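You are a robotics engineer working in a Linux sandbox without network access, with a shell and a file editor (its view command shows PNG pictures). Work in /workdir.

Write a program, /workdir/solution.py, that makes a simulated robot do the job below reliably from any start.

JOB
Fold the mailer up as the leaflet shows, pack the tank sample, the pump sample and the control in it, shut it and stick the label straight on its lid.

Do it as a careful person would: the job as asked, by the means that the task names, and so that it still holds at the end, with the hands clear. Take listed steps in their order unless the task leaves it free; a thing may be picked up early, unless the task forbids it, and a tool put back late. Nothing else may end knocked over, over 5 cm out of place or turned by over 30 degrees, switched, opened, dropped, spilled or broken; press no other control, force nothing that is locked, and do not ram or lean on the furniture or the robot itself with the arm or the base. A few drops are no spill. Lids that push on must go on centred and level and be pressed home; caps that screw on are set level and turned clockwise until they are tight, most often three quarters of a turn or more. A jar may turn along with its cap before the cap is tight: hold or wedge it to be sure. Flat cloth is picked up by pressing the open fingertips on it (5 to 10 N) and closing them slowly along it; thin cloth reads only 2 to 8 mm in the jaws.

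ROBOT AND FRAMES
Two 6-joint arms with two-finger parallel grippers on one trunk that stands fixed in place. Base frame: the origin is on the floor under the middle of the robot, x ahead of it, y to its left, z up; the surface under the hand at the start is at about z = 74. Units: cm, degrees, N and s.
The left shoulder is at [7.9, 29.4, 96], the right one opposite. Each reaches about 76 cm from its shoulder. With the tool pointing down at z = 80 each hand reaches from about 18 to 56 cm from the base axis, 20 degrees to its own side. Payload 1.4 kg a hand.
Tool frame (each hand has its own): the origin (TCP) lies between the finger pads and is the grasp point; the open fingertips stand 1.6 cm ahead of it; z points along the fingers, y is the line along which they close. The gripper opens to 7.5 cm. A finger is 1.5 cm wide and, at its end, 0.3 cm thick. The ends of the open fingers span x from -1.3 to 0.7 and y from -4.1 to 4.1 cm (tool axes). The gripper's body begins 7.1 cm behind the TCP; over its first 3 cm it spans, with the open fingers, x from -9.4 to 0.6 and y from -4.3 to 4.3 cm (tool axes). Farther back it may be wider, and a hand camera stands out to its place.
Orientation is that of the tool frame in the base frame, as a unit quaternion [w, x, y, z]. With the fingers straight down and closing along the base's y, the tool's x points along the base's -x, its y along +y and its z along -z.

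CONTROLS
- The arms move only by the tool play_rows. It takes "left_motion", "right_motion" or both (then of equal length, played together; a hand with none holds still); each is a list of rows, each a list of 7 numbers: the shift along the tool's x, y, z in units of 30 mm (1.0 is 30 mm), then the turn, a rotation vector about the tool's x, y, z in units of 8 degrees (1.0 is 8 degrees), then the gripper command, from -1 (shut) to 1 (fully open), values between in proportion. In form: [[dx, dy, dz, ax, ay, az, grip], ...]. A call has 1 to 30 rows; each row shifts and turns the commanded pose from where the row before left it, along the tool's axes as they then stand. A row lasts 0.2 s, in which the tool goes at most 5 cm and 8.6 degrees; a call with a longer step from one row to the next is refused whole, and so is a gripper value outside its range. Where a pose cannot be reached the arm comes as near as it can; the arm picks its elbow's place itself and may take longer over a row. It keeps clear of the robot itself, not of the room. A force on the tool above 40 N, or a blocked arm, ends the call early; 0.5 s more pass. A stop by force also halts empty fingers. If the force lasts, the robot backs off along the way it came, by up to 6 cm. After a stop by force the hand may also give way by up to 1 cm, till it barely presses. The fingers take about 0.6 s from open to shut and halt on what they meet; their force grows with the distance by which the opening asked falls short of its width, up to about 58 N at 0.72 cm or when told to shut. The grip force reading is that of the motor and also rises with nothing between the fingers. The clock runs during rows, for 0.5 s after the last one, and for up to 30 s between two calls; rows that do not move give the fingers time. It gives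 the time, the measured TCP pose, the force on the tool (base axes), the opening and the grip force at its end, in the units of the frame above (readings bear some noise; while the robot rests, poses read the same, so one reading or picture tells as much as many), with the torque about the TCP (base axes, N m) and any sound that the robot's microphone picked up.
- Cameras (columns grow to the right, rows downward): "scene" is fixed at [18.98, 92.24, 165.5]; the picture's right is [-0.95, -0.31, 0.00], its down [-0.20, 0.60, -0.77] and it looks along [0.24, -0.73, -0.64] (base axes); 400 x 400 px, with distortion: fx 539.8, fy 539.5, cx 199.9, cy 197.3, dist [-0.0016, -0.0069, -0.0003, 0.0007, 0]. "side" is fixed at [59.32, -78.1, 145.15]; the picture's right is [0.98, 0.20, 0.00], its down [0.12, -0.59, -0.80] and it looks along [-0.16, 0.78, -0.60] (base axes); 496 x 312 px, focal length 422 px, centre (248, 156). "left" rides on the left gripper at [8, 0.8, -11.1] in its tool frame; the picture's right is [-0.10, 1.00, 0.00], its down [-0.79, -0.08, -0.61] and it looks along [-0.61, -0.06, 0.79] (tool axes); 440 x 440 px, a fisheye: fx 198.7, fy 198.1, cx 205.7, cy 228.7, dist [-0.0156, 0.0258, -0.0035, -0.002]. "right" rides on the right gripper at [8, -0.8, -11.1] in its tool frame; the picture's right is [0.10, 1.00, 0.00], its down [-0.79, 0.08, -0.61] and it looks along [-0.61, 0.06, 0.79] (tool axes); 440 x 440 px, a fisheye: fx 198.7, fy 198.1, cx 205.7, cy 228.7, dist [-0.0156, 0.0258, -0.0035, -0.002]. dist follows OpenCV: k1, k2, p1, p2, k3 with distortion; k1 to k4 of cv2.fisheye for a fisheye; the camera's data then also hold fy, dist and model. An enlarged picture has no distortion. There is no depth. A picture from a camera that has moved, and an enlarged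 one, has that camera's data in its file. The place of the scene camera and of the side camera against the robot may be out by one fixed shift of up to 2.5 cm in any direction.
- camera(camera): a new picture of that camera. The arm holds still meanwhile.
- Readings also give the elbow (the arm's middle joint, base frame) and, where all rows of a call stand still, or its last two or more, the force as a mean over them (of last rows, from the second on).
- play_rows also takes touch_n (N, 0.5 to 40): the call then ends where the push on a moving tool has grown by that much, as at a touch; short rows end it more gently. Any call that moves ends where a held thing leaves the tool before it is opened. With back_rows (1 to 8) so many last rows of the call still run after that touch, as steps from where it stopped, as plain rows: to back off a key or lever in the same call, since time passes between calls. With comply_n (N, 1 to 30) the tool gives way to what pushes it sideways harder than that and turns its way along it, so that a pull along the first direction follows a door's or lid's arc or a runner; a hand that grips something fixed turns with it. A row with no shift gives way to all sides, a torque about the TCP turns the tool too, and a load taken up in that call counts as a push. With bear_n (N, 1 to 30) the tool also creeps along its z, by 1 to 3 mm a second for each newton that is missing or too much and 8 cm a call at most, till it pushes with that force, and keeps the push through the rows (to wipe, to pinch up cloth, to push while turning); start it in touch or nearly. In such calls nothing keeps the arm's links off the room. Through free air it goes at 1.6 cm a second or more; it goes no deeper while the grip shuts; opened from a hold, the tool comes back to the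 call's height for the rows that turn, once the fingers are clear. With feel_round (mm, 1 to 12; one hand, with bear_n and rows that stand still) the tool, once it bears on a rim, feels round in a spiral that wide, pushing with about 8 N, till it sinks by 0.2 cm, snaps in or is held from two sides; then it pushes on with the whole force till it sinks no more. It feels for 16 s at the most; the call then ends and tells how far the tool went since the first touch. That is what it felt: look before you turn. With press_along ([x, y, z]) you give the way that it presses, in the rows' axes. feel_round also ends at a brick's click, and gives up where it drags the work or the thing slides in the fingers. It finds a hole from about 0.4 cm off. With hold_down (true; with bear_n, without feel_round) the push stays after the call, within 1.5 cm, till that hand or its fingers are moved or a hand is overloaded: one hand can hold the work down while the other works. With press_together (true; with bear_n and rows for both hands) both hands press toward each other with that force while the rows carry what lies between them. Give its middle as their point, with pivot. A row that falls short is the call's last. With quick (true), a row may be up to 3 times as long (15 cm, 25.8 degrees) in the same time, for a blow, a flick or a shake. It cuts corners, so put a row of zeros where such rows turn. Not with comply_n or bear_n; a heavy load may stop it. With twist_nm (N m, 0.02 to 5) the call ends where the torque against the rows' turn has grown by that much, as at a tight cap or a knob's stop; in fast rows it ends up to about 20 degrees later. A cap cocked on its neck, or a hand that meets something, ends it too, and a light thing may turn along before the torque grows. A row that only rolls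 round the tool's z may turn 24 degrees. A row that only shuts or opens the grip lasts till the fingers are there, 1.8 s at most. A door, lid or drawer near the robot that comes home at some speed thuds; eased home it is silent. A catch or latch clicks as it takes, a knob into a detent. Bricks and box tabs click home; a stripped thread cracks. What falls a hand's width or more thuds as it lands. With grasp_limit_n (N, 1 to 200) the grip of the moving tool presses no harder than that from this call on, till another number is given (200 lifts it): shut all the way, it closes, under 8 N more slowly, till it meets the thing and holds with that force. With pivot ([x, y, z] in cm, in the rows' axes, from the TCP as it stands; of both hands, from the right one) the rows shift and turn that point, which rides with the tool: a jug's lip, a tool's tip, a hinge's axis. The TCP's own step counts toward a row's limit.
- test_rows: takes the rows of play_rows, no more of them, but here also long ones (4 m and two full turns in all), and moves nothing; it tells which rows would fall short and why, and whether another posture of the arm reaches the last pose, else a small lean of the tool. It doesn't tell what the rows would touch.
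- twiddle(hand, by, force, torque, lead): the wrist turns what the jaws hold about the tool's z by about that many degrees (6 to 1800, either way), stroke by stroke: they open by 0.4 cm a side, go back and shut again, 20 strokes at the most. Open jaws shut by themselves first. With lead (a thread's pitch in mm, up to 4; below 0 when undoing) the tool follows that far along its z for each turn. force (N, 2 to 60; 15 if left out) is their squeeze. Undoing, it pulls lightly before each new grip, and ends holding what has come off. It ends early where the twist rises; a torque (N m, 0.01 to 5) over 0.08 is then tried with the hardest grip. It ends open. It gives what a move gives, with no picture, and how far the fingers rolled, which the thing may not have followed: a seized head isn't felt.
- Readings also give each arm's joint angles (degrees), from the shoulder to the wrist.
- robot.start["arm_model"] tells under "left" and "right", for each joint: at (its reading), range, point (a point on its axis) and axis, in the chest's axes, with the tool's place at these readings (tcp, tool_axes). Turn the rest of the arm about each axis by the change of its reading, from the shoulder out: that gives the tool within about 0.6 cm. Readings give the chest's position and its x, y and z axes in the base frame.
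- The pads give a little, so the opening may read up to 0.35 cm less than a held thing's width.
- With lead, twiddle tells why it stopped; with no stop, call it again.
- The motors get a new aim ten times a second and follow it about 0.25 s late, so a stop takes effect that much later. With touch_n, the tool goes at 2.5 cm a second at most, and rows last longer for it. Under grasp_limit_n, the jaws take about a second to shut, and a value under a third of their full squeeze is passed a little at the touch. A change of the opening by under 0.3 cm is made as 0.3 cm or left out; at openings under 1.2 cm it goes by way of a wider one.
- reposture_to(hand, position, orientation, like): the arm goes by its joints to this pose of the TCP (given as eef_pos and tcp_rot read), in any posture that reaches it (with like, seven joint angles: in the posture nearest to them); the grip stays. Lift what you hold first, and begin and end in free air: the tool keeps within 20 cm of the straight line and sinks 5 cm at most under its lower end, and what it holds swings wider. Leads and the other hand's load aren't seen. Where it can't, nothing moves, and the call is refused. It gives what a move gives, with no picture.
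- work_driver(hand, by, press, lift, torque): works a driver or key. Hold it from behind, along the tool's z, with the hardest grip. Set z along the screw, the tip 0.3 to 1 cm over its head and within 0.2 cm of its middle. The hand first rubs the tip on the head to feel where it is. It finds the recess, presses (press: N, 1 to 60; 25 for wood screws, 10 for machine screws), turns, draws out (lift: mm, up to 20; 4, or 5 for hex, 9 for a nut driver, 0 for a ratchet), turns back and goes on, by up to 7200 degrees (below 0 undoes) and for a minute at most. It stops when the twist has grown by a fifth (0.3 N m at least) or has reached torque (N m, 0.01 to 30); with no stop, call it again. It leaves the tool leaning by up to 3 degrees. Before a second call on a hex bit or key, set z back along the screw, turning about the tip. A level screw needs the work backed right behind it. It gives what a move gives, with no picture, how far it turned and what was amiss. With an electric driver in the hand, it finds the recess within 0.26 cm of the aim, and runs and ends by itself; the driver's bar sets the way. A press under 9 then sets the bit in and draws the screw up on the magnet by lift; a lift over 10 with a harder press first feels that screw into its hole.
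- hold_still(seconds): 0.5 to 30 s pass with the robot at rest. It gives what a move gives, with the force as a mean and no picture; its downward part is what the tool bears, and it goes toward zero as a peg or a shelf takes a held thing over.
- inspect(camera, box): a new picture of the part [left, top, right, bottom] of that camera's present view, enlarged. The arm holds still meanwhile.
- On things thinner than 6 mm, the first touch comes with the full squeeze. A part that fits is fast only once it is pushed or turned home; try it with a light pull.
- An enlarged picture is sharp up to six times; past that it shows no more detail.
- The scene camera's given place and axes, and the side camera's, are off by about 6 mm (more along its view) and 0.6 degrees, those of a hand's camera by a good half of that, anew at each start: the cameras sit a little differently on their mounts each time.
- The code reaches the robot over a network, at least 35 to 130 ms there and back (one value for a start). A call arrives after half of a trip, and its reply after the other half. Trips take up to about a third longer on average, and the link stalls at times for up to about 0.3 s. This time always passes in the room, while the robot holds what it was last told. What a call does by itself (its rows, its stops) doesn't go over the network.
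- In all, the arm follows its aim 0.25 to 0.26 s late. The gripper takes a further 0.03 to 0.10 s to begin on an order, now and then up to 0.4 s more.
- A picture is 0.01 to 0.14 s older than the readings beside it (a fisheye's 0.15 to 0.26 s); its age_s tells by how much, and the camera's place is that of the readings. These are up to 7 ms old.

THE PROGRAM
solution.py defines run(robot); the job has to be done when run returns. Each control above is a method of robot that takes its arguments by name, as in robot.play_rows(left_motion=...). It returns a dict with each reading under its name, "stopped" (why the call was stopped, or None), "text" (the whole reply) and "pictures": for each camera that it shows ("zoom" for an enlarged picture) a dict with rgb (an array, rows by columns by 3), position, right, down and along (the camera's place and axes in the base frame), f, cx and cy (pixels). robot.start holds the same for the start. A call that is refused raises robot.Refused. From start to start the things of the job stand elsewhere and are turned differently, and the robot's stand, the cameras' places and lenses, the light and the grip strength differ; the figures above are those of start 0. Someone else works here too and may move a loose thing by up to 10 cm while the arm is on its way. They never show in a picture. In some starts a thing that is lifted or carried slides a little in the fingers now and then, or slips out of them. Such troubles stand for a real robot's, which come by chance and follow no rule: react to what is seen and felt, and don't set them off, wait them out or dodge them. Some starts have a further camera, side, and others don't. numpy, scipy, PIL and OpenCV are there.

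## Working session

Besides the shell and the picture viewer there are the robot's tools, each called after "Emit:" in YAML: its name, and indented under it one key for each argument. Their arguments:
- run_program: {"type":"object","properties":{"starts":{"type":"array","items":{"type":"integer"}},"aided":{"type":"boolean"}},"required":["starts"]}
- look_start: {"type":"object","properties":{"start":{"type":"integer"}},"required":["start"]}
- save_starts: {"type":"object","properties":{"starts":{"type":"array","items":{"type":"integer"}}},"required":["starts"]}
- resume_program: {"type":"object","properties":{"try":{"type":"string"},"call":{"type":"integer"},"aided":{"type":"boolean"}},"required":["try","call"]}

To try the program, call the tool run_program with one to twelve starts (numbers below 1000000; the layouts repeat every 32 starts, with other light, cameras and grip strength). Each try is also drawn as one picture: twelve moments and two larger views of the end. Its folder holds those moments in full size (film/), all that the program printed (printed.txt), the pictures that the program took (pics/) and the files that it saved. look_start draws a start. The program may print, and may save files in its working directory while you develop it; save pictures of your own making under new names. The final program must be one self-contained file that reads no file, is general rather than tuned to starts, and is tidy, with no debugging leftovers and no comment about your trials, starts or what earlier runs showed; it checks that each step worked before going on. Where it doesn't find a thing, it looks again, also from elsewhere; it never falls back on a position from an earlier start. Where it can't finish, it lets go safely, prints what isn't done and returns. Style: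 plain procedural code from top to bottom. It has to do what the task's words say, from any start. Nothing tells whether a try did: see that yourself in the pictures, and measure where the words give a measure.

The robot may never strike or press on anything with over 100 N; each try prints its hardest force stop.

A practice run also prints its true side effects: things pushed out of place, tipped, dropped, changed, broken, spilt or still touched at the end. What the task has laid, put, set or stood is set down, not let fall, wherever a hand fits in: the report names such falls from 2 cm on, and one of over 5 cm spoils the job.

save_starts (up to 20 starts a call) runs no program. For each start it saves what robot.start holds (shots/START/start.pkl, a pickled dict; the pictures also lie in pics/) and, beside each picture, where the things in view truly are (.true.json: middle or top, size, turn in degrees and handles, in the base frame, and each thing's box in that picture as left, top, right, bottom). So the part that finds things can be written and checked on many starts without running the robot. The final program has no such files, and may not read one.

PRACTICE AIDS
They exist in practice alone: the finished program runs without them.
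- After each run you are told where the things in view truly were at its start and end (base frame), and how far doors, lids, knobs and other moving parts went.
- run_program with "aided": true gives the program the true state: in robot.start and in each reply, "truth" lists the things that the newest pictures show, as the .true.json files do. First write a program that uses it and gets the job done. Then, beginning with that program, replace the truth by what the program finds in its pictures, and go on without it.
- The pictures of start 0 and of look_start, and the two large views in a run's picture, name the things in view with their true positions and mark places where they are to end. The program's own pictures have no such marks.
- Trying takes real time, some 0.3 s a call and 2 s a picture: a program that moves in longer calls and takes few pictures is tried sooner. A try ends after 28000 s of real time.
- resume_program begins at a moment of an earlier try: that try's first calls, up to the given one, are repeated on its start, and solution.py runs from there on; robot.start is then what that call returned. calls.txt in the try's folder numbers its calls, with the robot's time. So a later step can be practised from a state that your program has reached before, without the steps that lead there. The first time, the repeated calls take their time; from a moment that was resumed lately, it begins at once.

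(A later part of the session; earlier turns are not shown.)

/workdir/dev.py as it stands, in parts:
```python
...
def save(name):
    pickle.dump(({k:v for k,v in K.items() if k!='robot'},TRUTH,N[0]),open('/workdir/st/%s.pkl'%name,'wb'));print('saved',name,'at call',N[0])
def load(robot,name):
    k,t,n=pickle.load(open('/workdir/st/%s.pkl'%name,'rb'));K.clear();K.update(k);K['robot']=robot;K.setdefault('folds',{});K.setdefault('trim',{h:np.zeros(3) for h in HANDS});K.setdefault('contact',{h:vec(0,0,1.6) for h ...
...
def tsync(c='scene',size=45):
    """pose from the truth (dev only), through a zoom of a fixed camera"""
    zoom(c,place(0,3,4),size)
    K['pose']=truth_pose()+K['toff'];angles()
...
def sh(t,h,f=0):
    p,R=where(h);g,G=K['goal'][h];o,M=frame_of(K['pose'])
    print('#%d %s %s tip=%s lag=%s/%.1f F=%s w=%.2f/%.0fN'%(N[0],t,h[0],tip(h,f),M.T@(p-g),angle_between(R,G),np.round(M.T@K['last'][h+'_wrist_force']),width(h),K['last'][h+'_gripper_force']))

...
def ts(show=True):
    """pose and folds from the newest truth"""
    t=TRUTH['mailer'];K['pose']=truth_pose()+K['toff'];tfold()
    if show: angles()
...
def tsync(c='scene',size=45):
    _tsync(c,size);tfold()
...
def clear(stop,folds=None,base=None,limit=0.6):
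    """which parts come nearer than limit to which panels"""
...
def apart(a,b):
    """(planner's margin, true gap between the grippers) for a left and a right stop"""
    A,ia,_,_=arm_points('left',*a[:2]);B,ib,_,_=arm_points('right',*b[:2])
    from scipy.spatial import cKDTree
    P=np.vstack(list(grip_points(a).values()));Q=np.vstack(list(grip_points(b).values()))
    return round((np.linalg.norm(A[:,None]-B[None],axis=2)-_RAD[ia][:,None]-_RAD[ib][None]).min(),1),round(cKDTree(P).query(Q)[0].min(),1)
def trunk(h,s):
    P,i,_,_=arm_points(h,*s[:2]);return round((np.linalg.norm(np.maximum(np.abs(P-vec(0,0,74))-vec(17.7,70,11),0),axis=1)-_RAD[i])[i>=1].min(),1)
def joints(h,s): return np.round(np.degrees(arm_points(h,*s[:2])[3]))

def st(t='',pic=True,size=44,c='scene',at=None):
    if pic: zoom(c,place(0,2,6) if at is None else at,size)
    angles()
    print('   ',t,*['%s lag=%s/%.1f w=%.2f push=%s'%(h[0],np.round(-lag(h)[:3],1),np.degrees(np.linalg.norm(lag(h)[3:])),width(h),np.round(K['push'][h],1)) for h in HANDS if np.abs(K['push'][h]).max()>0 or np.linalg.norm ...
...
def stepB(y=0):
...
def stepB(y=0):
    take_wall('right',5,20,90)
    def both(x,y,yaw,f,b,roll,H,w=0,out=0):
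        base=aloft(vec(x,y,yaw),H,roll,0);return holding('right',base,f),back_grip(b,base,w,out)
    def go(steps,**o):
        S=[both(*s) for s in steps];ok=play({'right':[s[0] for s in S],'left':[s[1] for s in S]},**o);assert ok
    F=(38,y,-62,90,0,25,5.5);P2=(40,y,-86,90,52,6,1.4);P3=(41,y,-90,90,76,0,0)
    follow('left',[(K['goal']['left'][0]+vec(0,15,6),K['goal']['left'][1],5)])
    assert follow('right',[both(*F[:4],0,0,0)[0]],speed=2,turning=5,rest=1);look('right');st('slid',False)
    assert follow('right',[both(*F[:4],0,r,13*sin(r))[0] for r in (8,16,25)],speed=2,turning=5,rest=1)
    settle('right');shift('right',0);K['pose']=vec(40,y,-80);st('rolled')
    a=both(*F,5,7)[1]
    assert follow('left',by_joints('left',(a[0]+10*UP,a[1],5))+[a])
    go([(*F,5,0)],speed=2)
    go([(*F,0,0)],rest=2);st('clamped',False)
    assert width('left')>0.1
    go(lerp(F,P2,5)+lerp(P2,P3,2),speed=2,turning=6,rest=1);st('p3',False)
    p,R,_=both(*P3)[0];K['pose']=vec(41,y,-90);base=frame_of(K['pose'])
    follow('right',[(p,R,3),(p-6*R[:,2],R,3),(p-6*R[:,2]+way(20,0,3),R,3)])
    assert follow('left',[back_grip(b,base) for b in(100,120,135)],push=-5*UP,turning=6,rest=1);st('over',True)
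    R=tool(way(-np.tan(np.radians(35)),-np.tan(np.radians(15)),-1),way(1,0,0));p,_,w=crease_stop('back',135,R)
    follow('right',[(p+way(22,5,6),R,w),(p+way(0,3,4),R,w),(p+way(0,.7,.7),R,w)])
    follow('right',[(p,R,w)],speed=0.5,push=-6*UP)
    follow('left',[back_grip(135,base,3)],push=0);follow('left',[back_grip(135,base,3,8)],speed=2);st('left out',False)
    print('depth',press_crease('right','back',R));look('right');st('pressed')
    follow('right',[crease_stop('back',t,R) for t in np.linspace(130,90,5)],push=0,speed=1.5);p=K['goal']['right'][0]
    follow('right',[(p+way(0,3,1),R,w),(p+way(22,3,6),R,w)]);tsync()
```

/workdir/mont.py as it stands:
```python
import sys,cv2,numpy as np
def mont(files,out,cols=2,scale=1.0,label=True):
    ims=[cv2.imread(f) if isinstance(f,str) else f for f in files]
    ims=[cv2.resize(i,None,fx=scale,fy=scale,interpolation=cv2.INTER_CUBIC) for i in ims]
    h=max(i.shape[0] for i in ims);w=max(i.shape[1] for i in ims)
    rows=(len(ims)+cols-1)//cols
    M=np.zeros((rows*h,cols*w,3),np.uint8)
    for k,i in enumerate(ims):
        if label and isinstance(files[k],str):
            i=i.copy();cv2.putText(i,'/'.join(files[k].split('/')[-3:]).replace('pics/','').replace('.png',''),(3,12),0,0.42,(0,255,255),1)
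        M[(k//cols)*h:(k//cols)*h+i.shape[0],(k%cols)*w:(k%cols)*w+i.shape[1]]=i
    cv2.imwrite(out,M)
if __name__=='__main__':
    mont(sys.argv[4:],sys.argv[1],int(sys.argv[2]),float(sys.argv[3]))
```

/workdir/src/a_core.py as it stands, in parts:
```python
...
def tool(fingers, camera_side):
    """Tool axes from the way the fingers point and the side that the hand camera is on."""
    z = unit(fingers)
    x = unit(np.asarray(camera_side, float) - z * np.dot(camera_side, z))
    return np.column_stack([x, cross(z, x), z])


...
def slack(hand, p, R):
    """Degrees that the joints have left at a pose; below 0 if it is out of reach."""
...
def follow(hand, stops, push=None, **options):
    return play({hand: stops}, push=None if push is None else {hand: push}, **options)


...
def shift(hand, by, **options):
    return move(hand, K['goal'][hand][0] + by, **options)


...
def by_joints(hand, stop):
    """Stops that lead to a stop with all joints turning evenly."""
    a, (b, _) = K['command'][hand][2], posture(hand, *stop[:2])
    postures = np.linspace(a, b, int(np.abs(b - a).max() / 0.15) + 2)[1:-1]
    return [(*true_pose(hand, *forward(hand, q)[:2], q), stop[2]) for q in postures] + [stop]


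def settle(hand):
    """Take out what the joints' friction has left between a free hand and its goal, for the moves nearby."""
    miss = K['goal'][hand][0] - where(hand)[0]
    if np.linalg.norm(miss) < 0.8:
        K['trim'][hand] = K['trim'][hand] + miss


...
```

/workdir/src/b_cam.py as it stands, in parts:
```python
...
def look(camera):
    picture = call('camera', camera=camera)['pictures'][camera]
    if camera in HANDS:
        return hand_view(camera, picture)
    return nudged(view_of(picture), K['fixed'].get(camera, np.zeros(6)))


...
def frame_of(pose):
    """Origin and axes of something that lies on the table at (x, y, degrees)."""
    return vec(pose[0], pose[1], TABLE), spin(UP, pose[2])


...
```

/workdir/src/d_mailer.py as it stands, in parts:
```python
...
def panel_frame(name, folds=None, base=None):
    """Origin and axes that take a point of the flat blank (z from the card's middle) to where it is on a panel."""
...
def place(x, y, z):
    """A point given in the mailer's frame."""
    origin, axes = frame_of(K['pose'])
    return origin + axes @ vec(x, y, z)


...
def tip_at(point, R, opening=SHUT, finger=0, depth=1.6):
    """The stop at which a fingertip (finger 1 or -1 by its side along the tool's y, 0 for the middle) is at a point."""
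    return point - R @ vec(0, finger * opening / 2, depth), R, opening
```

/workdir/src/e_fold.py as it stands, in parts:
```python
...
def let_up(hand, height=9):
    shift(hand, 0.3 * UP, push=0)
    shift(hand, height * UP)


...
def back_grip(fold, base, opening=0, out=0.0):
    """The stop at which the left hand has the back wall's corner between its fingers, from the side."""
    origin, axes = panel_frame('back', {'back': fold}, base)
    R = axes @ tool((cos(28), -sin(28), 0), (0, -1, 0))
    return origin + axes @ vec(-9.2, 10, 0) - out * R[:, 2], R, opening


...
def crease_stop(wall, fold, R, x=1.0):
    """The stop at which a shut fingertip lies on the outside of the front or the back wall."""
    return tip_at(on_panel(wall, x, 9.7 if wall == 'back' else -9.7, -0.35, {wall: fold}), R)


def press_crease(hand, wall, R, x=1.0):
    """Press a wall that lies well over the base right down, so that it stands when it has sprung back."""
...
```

```bash
cd /workdir; cat >> src/e_fold.py <<'E'


def pin_side(hand):
    """Hold the mailer to the table with both open fingers on the hand's flat side wall."""
    side = ACROSS[hand]
    R, spot = tool(way(-side * sin(22), 0, -cos(22)), way(side, 0, 0)), place(side * 16.2, 0, CARD)
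    follow(hand, by_joints(hand, tip_at(spot + 9 * UP + way(side * 3, 0, 0), R, 7)) + [tip_at(spot + UP, R, 7)])
    follow(hand, [tip_at(spot, R, 7)], speed=0.5)
    shift(hand, 0, push=-22 * UP)
E
python3 - <<'E'
s=open('/workdir/dev.py').read()
i=s.index("    R=tool(way(-np.tan(np.radians(35)),-np.tan(np.radians(15)),-1)")
s=s[:i]+'''    assert follow('left',[back_grip(b,base) for b in(120,100,78)],push=0,turning=6,rest=1)
    follow('left',[back_grip(78,base,4),back_grip(78,base,4,9)]);st('done');ts(False)
def back_press(h,o):
    s=ACROSS[h]
    pin_side(o);sh('pin',o)
    R=tool(way(-s*np.tan(np.radians(35)),-np.tan(np.radians(15)),-1),way(s,0,0));x=-s
    a=tip_at(place(x,11,5),R);print(slack(h,*a[:2]))
    assert follow(h,[(a[0]+way(s*24,0,4),R,SHUT),a])
    for a,b in ((80,110),(120,135)):
        follow(h,[crease_stop('back',t,R,x) for t in np.linspace(a,b,5)],speed=1,push=4*way(0,-sin(b),cos(b)));look(h);st('push',False)
    print('depth',press_crease(h,'back',R,x));look(h);st('pressed')
    follow(h,[crease_stop('back',t,R,x) for t in np.linspace(130,90,5)],push=0,speed=1.5);p=K['goal'][h][0]
    follow(h,[(p+way(0,3,1),R,SHUT),(p+way(s*24,3,6),R,SHUT)]);let_up(o);tsync()
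'''
open('/workdir/dev.py','w').write(s)
E
cat > solution.py <<'E'
import sys; sys.path.insert(0,'/workdir')
from dev import *
def run(robot):
    load(robot,'front');look('right');ts()
    stepB(0);save('walls2');back_press('right','left');save('walls3')
E
python3 - <<'E'
import sys; sys.path.insert(0,'/workdir')
from dev import *
load(None,'front')
for x in(39,41,43):
  for y in(-4,0,6):
    K['pose']=vec(x,y,-90)
    R=tool(way(-np.tan(np.radians(35)),-np.tan(np.radians(15)),-1),way(1,0,0));a=tip_at(place(-1,11,5),R)
    l=tip_at(place(-16.2,0,.3),tool(way(sin(22),0,-cos(22)),way(-1,0,0)),7);r=crease_stop('back',157,R,-1)
    print(x,y,round(slack('right',*a[:2])),round(slack('right',a[0]+way(24,0,4),R)),clear(a,{'back':76}),round(slack('left',*l[:2])),joints('left',l),apart(l,r),[clear(l,{'back':b,'front':88,'left front ear':-40}) for b in(76,135,160)])
E
```

```text
39 -4 23 3 ['body-lid 0.1', 'body-tuck 0.1'] 52 [24 37 109 26 69 -66] (np.float64(8.5), np.float64(7.2)) [['fp-table 0.1', 'fp-left top 0.5', 'fp-left inner 0.0', 'fm-table 0.1', 'fm-left top 0.5', 'fm-left inner 0.0'], ['fp-table 0.1', 'fp-left top 0.5', 'fp-left inner 0.0', 'fm-table 0.1', 'fm-left top 0.5', 'fm-left inner 0.0', 'fm-left wing 0.1'], ['fp-table 0.1', 'fp-left top 0.5', 'fp-left inner 0.0', 'fm-table 0.1', 'fm-left top 0.5', 'fm-left inner 0.0']]
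39 0 7 7 ['body-lid 0.1', 'body-tuck 0.1'] 45 [18 35 113 26 69 -73] (np.float64(8.4), np.float64(7.2)) [['fp-table 0.1', 'fp-left top 0.5', 'fp-left inner 0.0', 'fm-table 0.1', 'fm-left top 0.5', 'fm-left inner 0.0'], ['fp-table 0.1', 'fp-left top 0.5', 'fp-left inner 0.0', 'fm-table 0.1', 'fm-left top 0.5', 'fm-left inner 0.0', 'fm-left wing 0.1'], ['fp-table 0.1', 'fp-left top 0.5', 'fp-left inner 0.0', 'fm-table 0.1', 'fm-left top 0.5', 'fm-left inner 0.0']]
39 6 -12 13 ['body-lid 0.1', 'body-tuck 0.1'] 35 [9 33 116 29 68 -83] (np.float64(8.3), np.float64(7.2)) [['fp-table 0.1', 'fp-left top 0.5', 'fp-left inner 0.0', 'fm-table 0.1', 'fm-left top 0.5', 'fm-left inner 0.0'], ['fp-table 0.1', 'fp-left top 0.5', 'fp-left inner 0.0', 'fm-table 0.1', 'fm-left top 0.5', 'fm-left inner 0.0', 'fm-left wing 0.1'], ['fp-table 0.1', 'fp-left top 0.5', 'fp-left inner 0.0', 'fm-table 0.1', 'fm-left top 0.5', 'fm-left inner 0.0']]
41 -4 6 -42 ['body-lid 0.1', 'body-tuck 0.1'] 50 [23 40 104 29 69 -68] (np.float64(8.5), np.float64(7.2)) [['fp-table 0.1', 'fp-left top 0.5', 'fp-left inner 0.0', 'fm-table 0.1', 'fm-left top 0.5', 'fm-left inner 0.0'], ['fp-table 0.1', 'fp-left top 0.5', 'fp-left inner 0.0', 'fm-table 0.1', 'fm-left top 0.5', 'fm-left inner 0.0', 'fm-left wing 0.1'], ['fp-table 0.1', 'fp-left top 0.5', 'fp-left inner 0.0', 'fm-table 0.1', 'fm-left top 0.5', 'fm-left inner 0.0']]
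41 0 11 -89 ['body-lid 0.1', 'body-tuck 0.1'] 44 [17 38 107 29 69 -74] (np.float64(8.4), np.float64(7.2)) [['fp-table 0.1', 'fp-left top 0.5', 'fp-left inner 0.0', 'fm-table 0.1', 'fm-left top 0.5', 'fm-left inner 0.0'], ['fp-table 0.1', 'fp-left top 0.5', 'fp-left inner 0.0', 'fm-table 0.1', 'fm-left top 0.5', 'fm-left inner 0.0', 'fm-left wing 0.1'], ['fp-table 0.1', 'fp-left top 0.5', 'fp-left inner 0.0', 'fm-table 0.1', 'fm-left top 0.5', 'fm-left inner 0.0']]
41 6 -3 -12 ['body-lid 0.1', 'body-tuck 0.1'] 35 [8 37 110 32 68 -83] (np.float64(8.4), np.float64(7.2)) [['fp-table 0.1', 'fp-left top 0.5', 'fp-left inner 0.0', 'fm-table 0.1', 'fm-left top 0.5', 'fm-left inner 0.0'], ['fp-table 0.1', 'fp-left top 0.5', 'fp-left inner 0.0', 'fm-table 0.1', 'fm-left top 0.5', 'fm-left inner 0.0', 'fm-left wing 0.1'], ['fp-table 0.1', 'fp-left top 0.5', 'fp-left inner 0.0', 'fm-table 0.1', 'fm-left top 0.5', 'fm-left inner 0.0']]
43 -4 11 1 ['body-lid 0.1', 'body-tuck 0.1'] 49 [22 43 98 32 69 -69] (np.float64(8.5), np.float64(7.2)) [['fp-table 0.1', 'fp-left top 0.5', 'fp-left inner 0.0', 'fm-table 0.1', 'fm-left top 0.5', 'fm-left inner 0.0'], ['fp-table 0.1', 'fp-left top 0.5', 'fp-left inner 0.0', 'fm-table 0.1', 'fm-left top 0.5', 'fm-left inner 0.0', 'fm-left wing 0.1'], ['fp-table 0.1', 'fp-left top 0.5', 'fp-left inner 0.0', 'fm-table 0.1', 'fm-left top 0.5', 'fm-left inner 0.0']]
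43 0 11 2 ['body-lid 0.1', 'body-tuck 0.1'] 44 [16 41 101 32 68 -74] (np.float64(8.5), np.float64(7.2)) [['fp-table 0.1', 'fp-left top 0.5', 'fp-left inner 0.0', 'fm-table 0.1', 'fm-left top 0.5', 'fm-left inner 0.0'], ['fp-table 0.1', 'fp-left top 0.5', 'fp-left inner 0.0', 'fm-table 0.1', 'fm-left top 0.5', 'fm-left inner 0.0', 'fm-left wing 0.1'], ['fp-table 0.1', 'fp-left top 0.5', 'fp-left inner 0.0', 'fm-table 0.1', 'fm-left top 0.5', 'fm-left inner 0.0']]
43 6 -5 -42 ['body-lid 0.1', 'body-tuck 0.1'] 34 [8 40 104 35 68 -84] (np.float64(8.4), np.float64(7.2)) [['fp-table 0.1', 'fp-left top 0.5', 'fp-left inner 0.0', 'fm-table 0.1', 'fm-left top 0.5', 'fm-left inner 0.0'], ['fp-table 0.1', 'fp-left top 0.5', 'fp-left inner 0.0', 'fm-table 0.1', 'fm-left top 0.5', 'fm-left inner 0.0', 'fm-left wing 0.1'], ['fp-table 0.1', 'fp-left top 0.5', 'fp-left inner 0.0', 'fm-table 0.1', 'fm-left top 0.5', 'fm-left inner 0.0']]
```

```bash
cd /workdir; cat >> src/e_fold.py <<'E'


def ear_grip(hand, back, ear, opening=0, out=0.0):
    """The stop at which a hand has its side's back ear between its fingers."""
    side, name = ACROSS[hand], hand + ' back ear'
    origin, axes = panel_frame(name, {'back': back, name: ear})
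    R = axes @ tool((-side * cos(45), -sin(45), 0), (0, 1, 0))
    return origin + axes @ vec(side * 11.2, 9.4, 0) - out * R[:, 2], R, opening
E
python3 - <<'E'
import sys; sys.path.insert(0,'/workdir')
from dev import *
load(None,'front')
for x in(39,41,43):
  for y in(-4,0,6):
    K['pose']=vec(x,y,-90);base=frame_of(K['pose'])
    S=[ear_grip('right',90,0,4,7)]+[ear_grip('right',b,e) for b,e in((90,0),(110,0),(130,-5),(140,-20),(150,-45),(160,-72))]
    print(x,y,[round(slack('right',*s[:2])) for s in S],[trunk('right',s) for s in S],apart(back_grip(90,base),S[1]))
    if x==41 and y==0:
        for s,(b,e) in zip(S,((90,0),(90,0),(110,0),(130,-5),(140,-20),(150,-45),(160,-72))): print('   ',joints('right',s),clear(s,{'back':b,'right back ear':e,'front':88,'right front ear':-40},limit=1.5))
E
```

```text
39 -4 [35, 27, 27, 26, 28, 33, 36] [np.float64(22.1), np.float64(21.8), np.float64(17.6), np.float64(12.6), np.float64(12.5), np.float64(12.0), np.float64(11.0)] (np.float64(19.0), np.float64(17.2))
39 0 [30, 19, 18, 25, 28, 35, 40] [np.float64(22.1), np.float64(21.8), np.float64(16.8), np.float64(11.9), np.float64(12.5), np.float64(12.0), np.float64(10.9)] (np.float64(18.8), np.float64(17.2))
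39 6 [16, 6, 7, 16, 31, 40, 49] [np.float64(22.2), np.float64(21.8), np.float64(16.0), np.float64(11.5), np.float64(12.5), np.float64(11.9), np.float64(10.8)] (np.float64(18.6), np.float64(17.2))
41 -4 [35, 27, 27, 31, 34, 39, 41] [np.float64(24.1), np.float64(23.8), np.float64(19.4), np.float64(14.5), np.float64(14.5), np.float64(14.0), np.float64(13.0)] (np.float64(19.0), np.float64(17.2))
41 0 [29, 19, 19, 26, 33, 40, 45] [np.float64(24.1), np.float64(23.8), np.float64(18.7), np.float64(13.9), np.float64(14.5), np.float64(14.0), np.float64(12.9)] (np.float64(18.8), np.float64(17.2))
    [-1 43 100 34 45 89] []
    [6 49 103 18 45 99] ['fp-back 1.1', 'fp-right back ear 0.0', 'fm-back 1.1', 'fm-right back ear 0.0']
    [7 43 122 -16 47 99] ['fp-back 1.1', 'fp-right back ear 0.0', 'fm-back 1.1', 'fm-right back ear 0.0', 'body-table 1.1']
    [8 44 133 -42 50 92] ['fp-back 1.1', 'fp-right back ear 0.0', 'fm-back 1.1', 'fm-right back ear 0.0', 'body-table 0.1', 'body-right inner 1.2']
    [9 40 130 -32 53 73] ['fp-back 1.1', 'fp-right back ear 0.0', 'fm-back 1.1', 'fm-right back ear 0.0']
    [15 34 123 -13 67 51] ['fp-back 1.0', 'fp-right back ear 0.0', 'fm-back 1.0', 'fm-right back ear 0.0']
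    [27 30 118 -2 89 37] ['fp-back 1.0', 'fp-right back ear 0.0', 'fm-back 1.0', 'fm-right back ear 0.0']
41 6 [17, 7, 8, 17, 36, 45, 54] [np.float64(24.1), np.float64(23.8), np.float64(17.9), np.float64(13.4), np.float64(14.5), np.float64(13.9), np.float64(12.8)] (np.float64(18.6), np.float64(17.2))
43 -4 [35, 27, 27, 34, 39, 44, 46] [np.float64(26.1), np.float64(25.8), np.float64(21.3), np.float64(16.3), np.float64(16.5), np.float64(16.0), np.float64(15.0)] (np.float64(19.0), np.float64(17.2))
43 0 [29, 20, 19, 27, 39, 45, 50] [np.float64(26.1), np.float64(25.8), np.float64(20.6), np.float64(15.8), np.float64(16.5), np.float64(16.0), np.float64(14.9)] (np.float64(18.9), np.float64(17.2))
43 6 [18, 8, 9, 18, 37, 50, 59] [np.float64(26.1), np.float64(25.8), np.float64(19.8), np.float64(15.3), np.float64(16.5), np.float64(15.9), np.float64(14.8)] (np.float64(18.6), np.float64(17.2))
```

```bash
cd /workdir; sed -i 's/R = axes @ tool((-side \* cos(45), -sin(45), 0), (0, 1, 0))/R = axes @ tool((-side * cos(52), -sin(52), 0), (0, 1, 0))/; s/vec(side \* 11.2, 9.4, 0)/vec(side * 11.0, 9.5, 0)/' src/e_fold.py
python3 - <<'E'
s=open('/workdir/dev.py').read()
i=s.index("    follow('right',[(p,R,3),(p-6*R[:,2],R,3),(p-6*R[:,2]+way(20,0,3),R,3)])")
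s=s[:i]+'''    follow('right',[(p,R,3),(p-6*R[:,2],R,3),(p-6*R[:,2]+way(9,0,2),R,3)])
    assert follow('left',[back_grip(b,base) for b in(85,97)],push=-5*UP,turning=6,rest=1);st('upright',True);ts(False);save('forked')
def back_press(h,o):
    s=ACROSS[h];b=K['folds']['back'];base=frame_of(K['pose'])
    assert follow(h,[ear_grip(h,b,0,4,7)]);assert follow(h,[ear_grip(h,b,0,4,0.5)],speed=2);settle(h)
    follow(h,[ear_grip(h,b,0,4),ear_grip(h,b,0)],rest=2);st('pinched',False)
    p,R,_=K['goal'][o]+(0,)
    follow(o,[(p,R,4)],push=0);follow(o,[(p-9*R[:,2],R,4)])
    K['contact'][h]=vec(2.1,0,1.7);F=lambda f,a:f*way(0,-sin(a),-cos(a))
    for (a,b_),f in (((115,-10),F(3,0)),((135,-28),F(9,15)),((147,-52),F(18,15)),((160,-74),F(26,12))):
        follow(h,[ear_grip(h,a,b_)],push=f,turning=5,speed=1,rest=3);look(h);st(str(a),False)
    follow(h,[ear_grip(h,140,-35)],push=F(4,0),turning=5,speed=1)
    follow(h,[ear_grip(h,115,0),ear_grip(h,92,15)],push=0,turning=5,speed=1);look(h);st('back',False)
    follow(h,[ear_grip(h,92,15,4),ear_grip(h,92,15,4,8)]);K['contact'][h]=vec(0,0,1.6);tsync()
'''
open('/workdir/dev.py','w').write(s)
E
cat > solution.py <<'E'
import sys; sys.path.insert(0,'/workdir')
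from dev import *
def run(robot):
    load(robot,'front');look('right');ts()
    stepB(0);back_press('right','left');save('walls3')
E
```

```text
(no output)
```

Emit:
resume_program:
  try: "050_start29"
  call: 78
  aided: true

```text
start 29: the program ran to its end; ended at 168 s after 35 calls; force stops 1, the hardest at 44 N; side effects: none; picture: runs/053_start29/film.png
truly, at the start (base frame, cm): mailer middle [39.6, -6.9, 74.1], turned -90.0 degrees; tank sample middle [58.1, 24.5, 75.7], turned -67.0 degrees; mailer inside top [40.0, -6.9, 74.3], turned -90.0 degrees; pump sample middle [47.1, 17.0, 75.7], turned -46.0 degrees; control middle [58.3, 9.7, 75.7], turned 124.0 degrees; label middle [48.1, -35.8, 81.5], turned -74.0 degrees; mailer right outer wall middle [39.6, -18.6, 74.1], turned to -0.0 degrees (shut 90.0, open 0.0); mailer right front ear middle [31.7, -17.6, 74.1], turned to -0.0 degrees (shut 90.0, open 0.0); mailer right wall top middle [39.6, -21.9, 74.1], turned to -0.0 degrees (shut 90.0, open 0.0); red lead middle [38.4, 56.0, 74.2]; mailer right inner wall middle [39.6, -25.0, 74.1], turned to -0.0 degrees (shut 90.0, open 0.0); white lead middle [38.4, 44.0, 74.2]; mailer front wall middle [31.6, -6.9, 74.1], turned to 0.0 degrees (shut 90.0, open 0.0); mailer right back ear middle [47.5, -17.6, 74.1], turned to 0.0 degrees (shut 90.0, open 0.0); mailer back wall middle [47.7, -6.9, 74.1], turned to -0.0 degrees (shut 90.0, open 0.0); red plug middle [50.4, 53.8, 74.6], turned -90.0 degrees
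truly, at the end (base frame, cm): mailer middle [40.8, -0.2, 74.1], turned -93.0 degrees; tank sample middle [58.1, 24.5, 75.7], turned -67.0 degrees; mailer inside top [41.2, -0.2, 74.3], turned -93.0 degrees; pump sample middle [48.3, 20.7, 75.7], turned -38.0 degrees; control middle [55.2, 18.6, 75.7], turned 55.0 degrees; label middle [48.1, -35.8, 81.5], turned -74.0 degrees; mailer right lid wing middle [46.9, -10.4, 84.9], turned to 1.1 degrees (shut 90.0, open 0.0); mailer right back ear middle [45.8, -11.3, 76.9], turned to -2.2 degrees (shut 90.0, open 0.0); mailer left lid wing middle [48.1, 9.2, 84.9], turned to 0.9 degrees (shut 90.0, open 0.0); mailer left back ear middle [47.3, 10.2, 76.8], turned to -8.0 degrees (shut 90.0, open 0.0); mailer left inner wall middle [41.9, 17.9, 74.2], turned to -0.0 degrees (shut 90.0, open 0.0); mailer left wall top middle [41.7, 14.8, 74.2], turned to 0.1 degrees (shut 90.0, open 0.0); mailer right wall top middle [39.9, -15.2, 74.2], turned to 0.9 degrees (shut 90.0, open 0.0); mailer right inner wall middle [39.7, -18.3, 74.4], turned to 1.0 degrees (shut 90.0, open 0.0); mailer right outer wall middle [40.1, -11.9, 74.2], turned to 0.7 degrees (shut 90.0, open 0.0); mailer left outer wall middle [41.5, 11.5, 74.2], turned to 0.0 degrees (shut 90.0, open 0.0)
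truly, parts that move: mailer right outer wall turns from 90 (shut) to 0 (open) degrees: -0 at the start, -0 to 10.7 on the way, 0.7 at the end; mailer right front ear turns from 90 (shut) to 0 (open) degrees: -0 at the start, -34.1 to -0 on the way, -34 at the end; mailer right wall top turns from 90 (shut) to 0 (open) degrees: -0 at the start, -0.1 to 5.5 on the way, 0.9 at the end; mailer right inner wall turns from 90 (shut) to 0 (open) degrees: -0 at the start, -0 to 4.7 on the way, 1 at the end; mailer front wall turns from 90 (shut) to 0 (open) degrees: 0 at the start, 0 to 92.5 on the way, 92.5 at the end; mailer right back ear turns from 90 (shut) to 0 (open) degrees: 0 at the start, -51.2 to 9.7 on the way, -2.2 at the end; mailer back wall turns from 90 (shut) to 0 (open) degrees: -0 at the start, -0.3 to 145.1 on the way, 139.3 at the end; mailer left back ear turns from 90 (shut) to 0 (open) degrees: 0.2 at the start, -22.1 to 2.8 on the way, -8 at the end
   T#92 [41.0, -0.4, 74.3] -90.0 1 Rfrontear=-34 Rwalltop=1 ~Rinner=5 front=92 back=71 Louter=1 ~Lfrontear=-34 Llidwing=2
    p3 l lag=[-0.4 0 0.2]/3.0 w=0.23 push=[0 0 0 0 0 0] r lag=[-0.8 -0.5 0.2]/2.0 w=0.20 push=[0 0 0 0 0 0]
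   T#95 [41.0, -0.4, 74.3] -89.0 1 Rfrontear=-34 Rwalltop=1 ~Rinner=1 ~front=92 back=92 Louter=2 ~Lfrontear=-34 Rlidwing=1 Llidwing=2
    upright l lag=[-0.4 0.2 0.2]/3.4 w=0.23 push=[0 0 -5 0 0 0] r lag=[0.1 0 0]/0.2 w=3.00 push=[0 0 0 0 0 0]
saved forked at call 95
   T#98 [41.1, -0.4, 74.3] -89.0 1 ~Rfrontear=-34 Rwalltop=1 Rinner=1 ~front=92 back=93 Louter=2 ~Lfrontear=-34 Rlidwing=1 Llidwing=2
    pinched l lag=[-0.5 0.1 0.2]/2.9 w=0.23 push=[0 0 -5 0 0 0] r lag=[0 0 0]/0.4 w=0.20 push=[0 0 0 0 0 0]
   T#102 [40.5, -0.2, 74.2] -90.0 0 Rfrontear=-34 Rwalltop=1 Rinner=1 ~front=92 Rbackear=-10 ~back=92 ~Louter=1 ~Lfrontear=-34 Rlidwing=1
    115 l lag=[-0.2 -0.1 -0.5]/0.9 w=4.03 push=[0 0 0 0 0 0] r lag=[-0.5 0 -0.3]/1.9 w=0.20 push=[0 0 -3 0 0 0]
   T#104 [40.2, -0.2, 74.1] -88.0 0 Rfrontear=-34 Rwalltop=1 Rinner=1 ~front=92 Rbackear=-26 back=135 ~Louter=1 ~Lfrontear=-34 Rlidwing=1
    135 l lag=[-0.2 -0.1 -0.5]/0.8 w=4.03 push=[0 0 0 0 0 0] r lag=[-0.6 0.2 -0.5]/2.0 w=0.20 push=[-2.3 0 -8.7 0 0 0]
   T#106 [40.1, 0.3, 74.2] -87.0 0 Rfrontear=-34 Rinner=1 ~front=92 Rbackear=-46 back=145 ~Louter=1 ~Lfrontear=-34 Lbackear=-17 Rlidwing=1
    147 l lag=[-0.2 -0.1 -0.5]/0.8 w=4.03 push=[0 0 0 0 0 0] r lag=[-0.7 0.7 -0.9]/5.7 w=0.20 push=[-4.7 -0.1 -17.4 0 0 0]
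   ! 107 stops so far: 1, the hardest at 44 N | stopped in row 4 (right hand): the force on the tool passed its limit at 44 N (the readings are from after the stop); the commanded pose is now the measured one
   T#108 [39.5, 1.1, 74.3] -83.0 2 Rfrontear=-34 Rinner=1 ~front=92 Rbackear=-51 back=145 ~Louter=1 ~Lfrontear=-34 Lbackear=-22 Rlidwing=1
    160 l lag=[-0.2 -0.1 -0.5]/0.8 w=4.03 push=[0 0 0 0 0 0] r lag=[0 0 0]/0.0 w=0.20 push=[0 0 0 0 0 0]
   ! 109 stops so far: 1, the hardest at 44 N
   ! 110 stops so far: 1, the hardest at 44 N
   T#111 [40.9, -0.2, 74.2] -93.0 1 ~Rfrontear=-34 Rinner=1 ~front=92 Rbackear=10 ~back=139 ~Lfrontear=-34 Lbackear=-8 Rlidwing=1
    back l lag=[-0.2 -0.1 -0.5]/0.8 w=4.03 push=[0 0 0 0 0 0] r lag=[-0.6 -0.4 -0.4]/1.3 w=0.20 push=[0 0 0 0 0 0]
   ! 112 stops so far: 1, the hardest at 44 N
   T#113 [40.8, -0.2, 74.1] -93.0 0 ~Rfrontear=-34 Rinner=1 ~front=92 Rbackear=-2 ~back=139 ~Lfrontear=-34 Lbackear=-8 Rlidwing=1
saved walls3 at call 113
```

View /workdir/runs/053_start29/film.png

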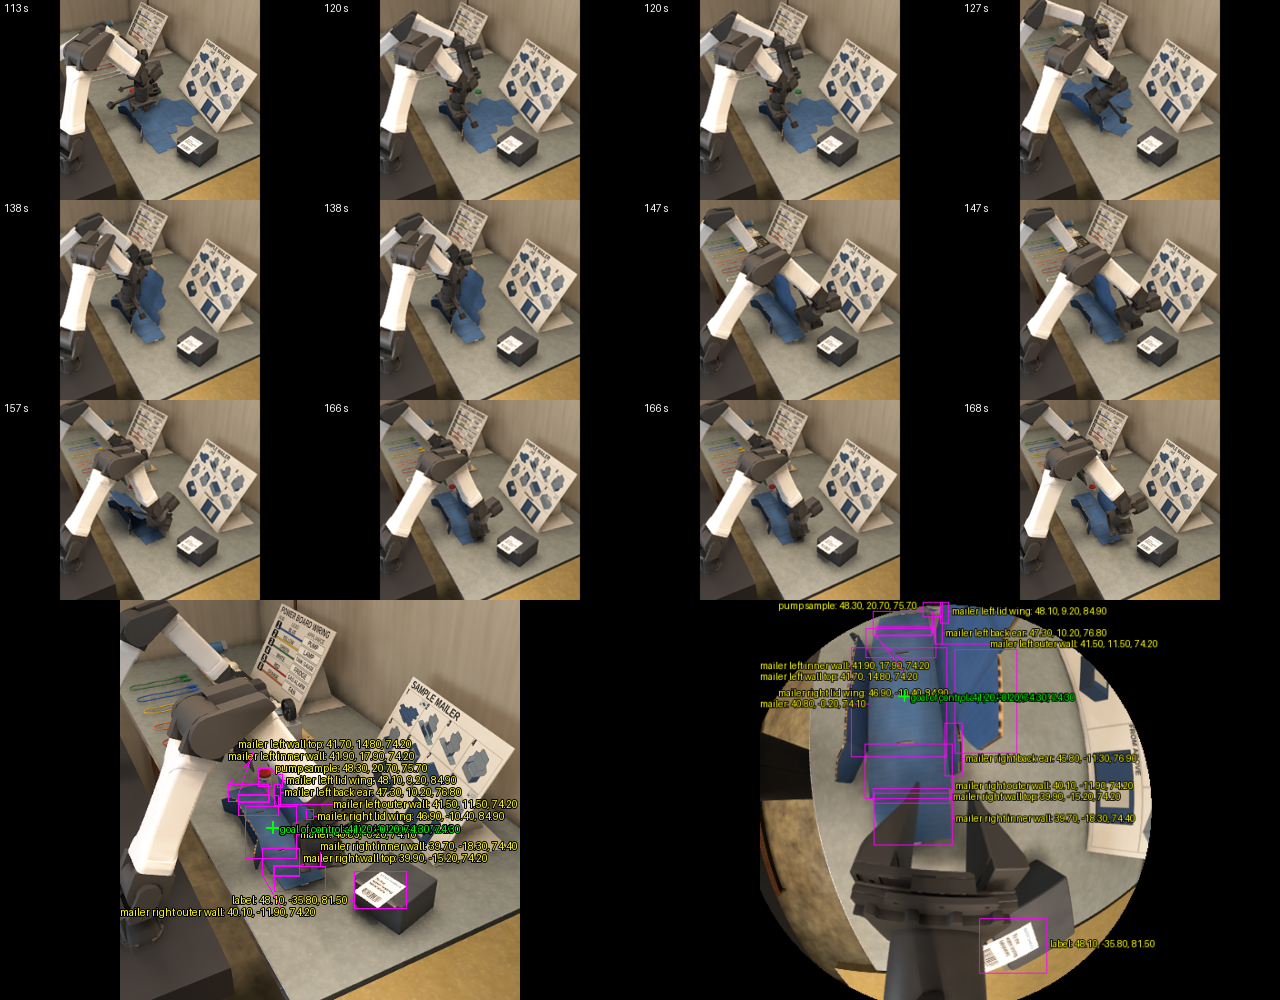

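```bash
cd /workdir; ls runs/053_start29/pics/*.png | xargs -n1 basename | tr '\n' ' '; cat pics.sh; python3 mont.py v/a.png 3 1.0 $(ls runs/053_start29/pics/*right.png | tail -4 | head -3)
```

```text
102_right.png 109_right.png 113_zoom.png 121_zoom.png 129_right.png 132_right.png 134_right.png 136_right.png 140_right.png 142_zoom.png #!/bin/bash
# usage: pics.sh cols scale [pattern] [rundir]
d=${4:-$(ls -d runs/* | tail -1)}
python3 mont.py v/a.png $1 $2 $(ls $d/pics/*.png | grep -v 000_ | grep -E "${3:-.}")
```

View /workdir/v/a.png

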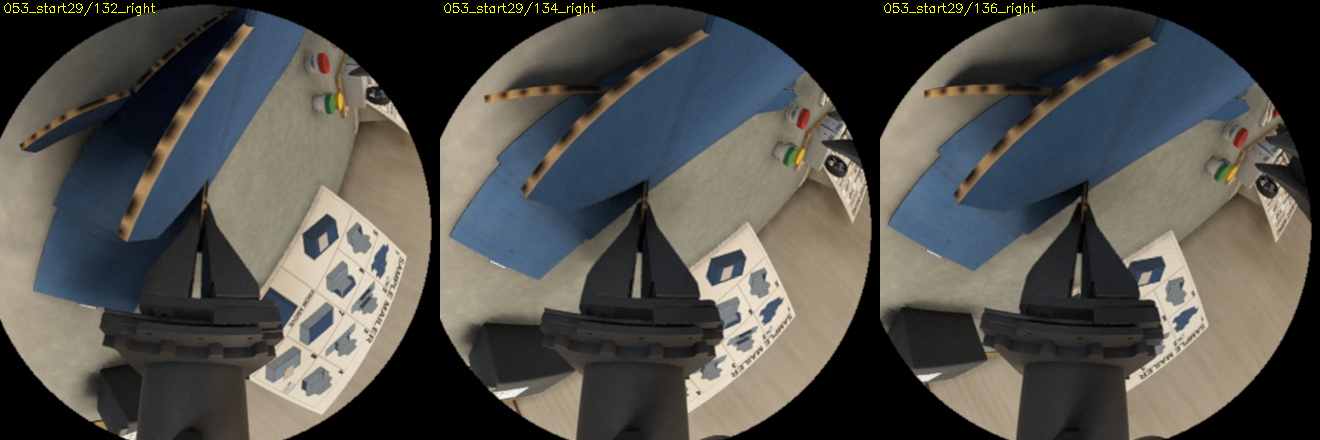

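```bash
cd /workdir; ls; ls src; wc -l src/*.py dev.py; cat solution.py
```

```text
__pycache__
calan.py
calan2.py
calan3.py
dev.py
ex.py
fing.py
fitcoll.py
kin.py
lib.py
mont.py
pics
pics.sh
planB.py
planC.py
planD.py
runs
shots
solution.py
src
st
st_a.pkl
start0
t_find.py
t_top.py
v
vis.py
a_core.py
b_cam.py
c_survey.py
d_mailer.py
e_fold.py
  315 src/a_core.py
  235 src/b_cam.py
   70 src/c_survey.py
   60 src/d_mailer.py
  168 src/e_fold.py
  223 dev.py
 1071 total
import sys; sys.path.insert(0,'/workdir')
from dev import *
def run(robot):
    load(robot,'front');look('right');ts()
    stepB(0);back_press('right','left');save('walls3')
```

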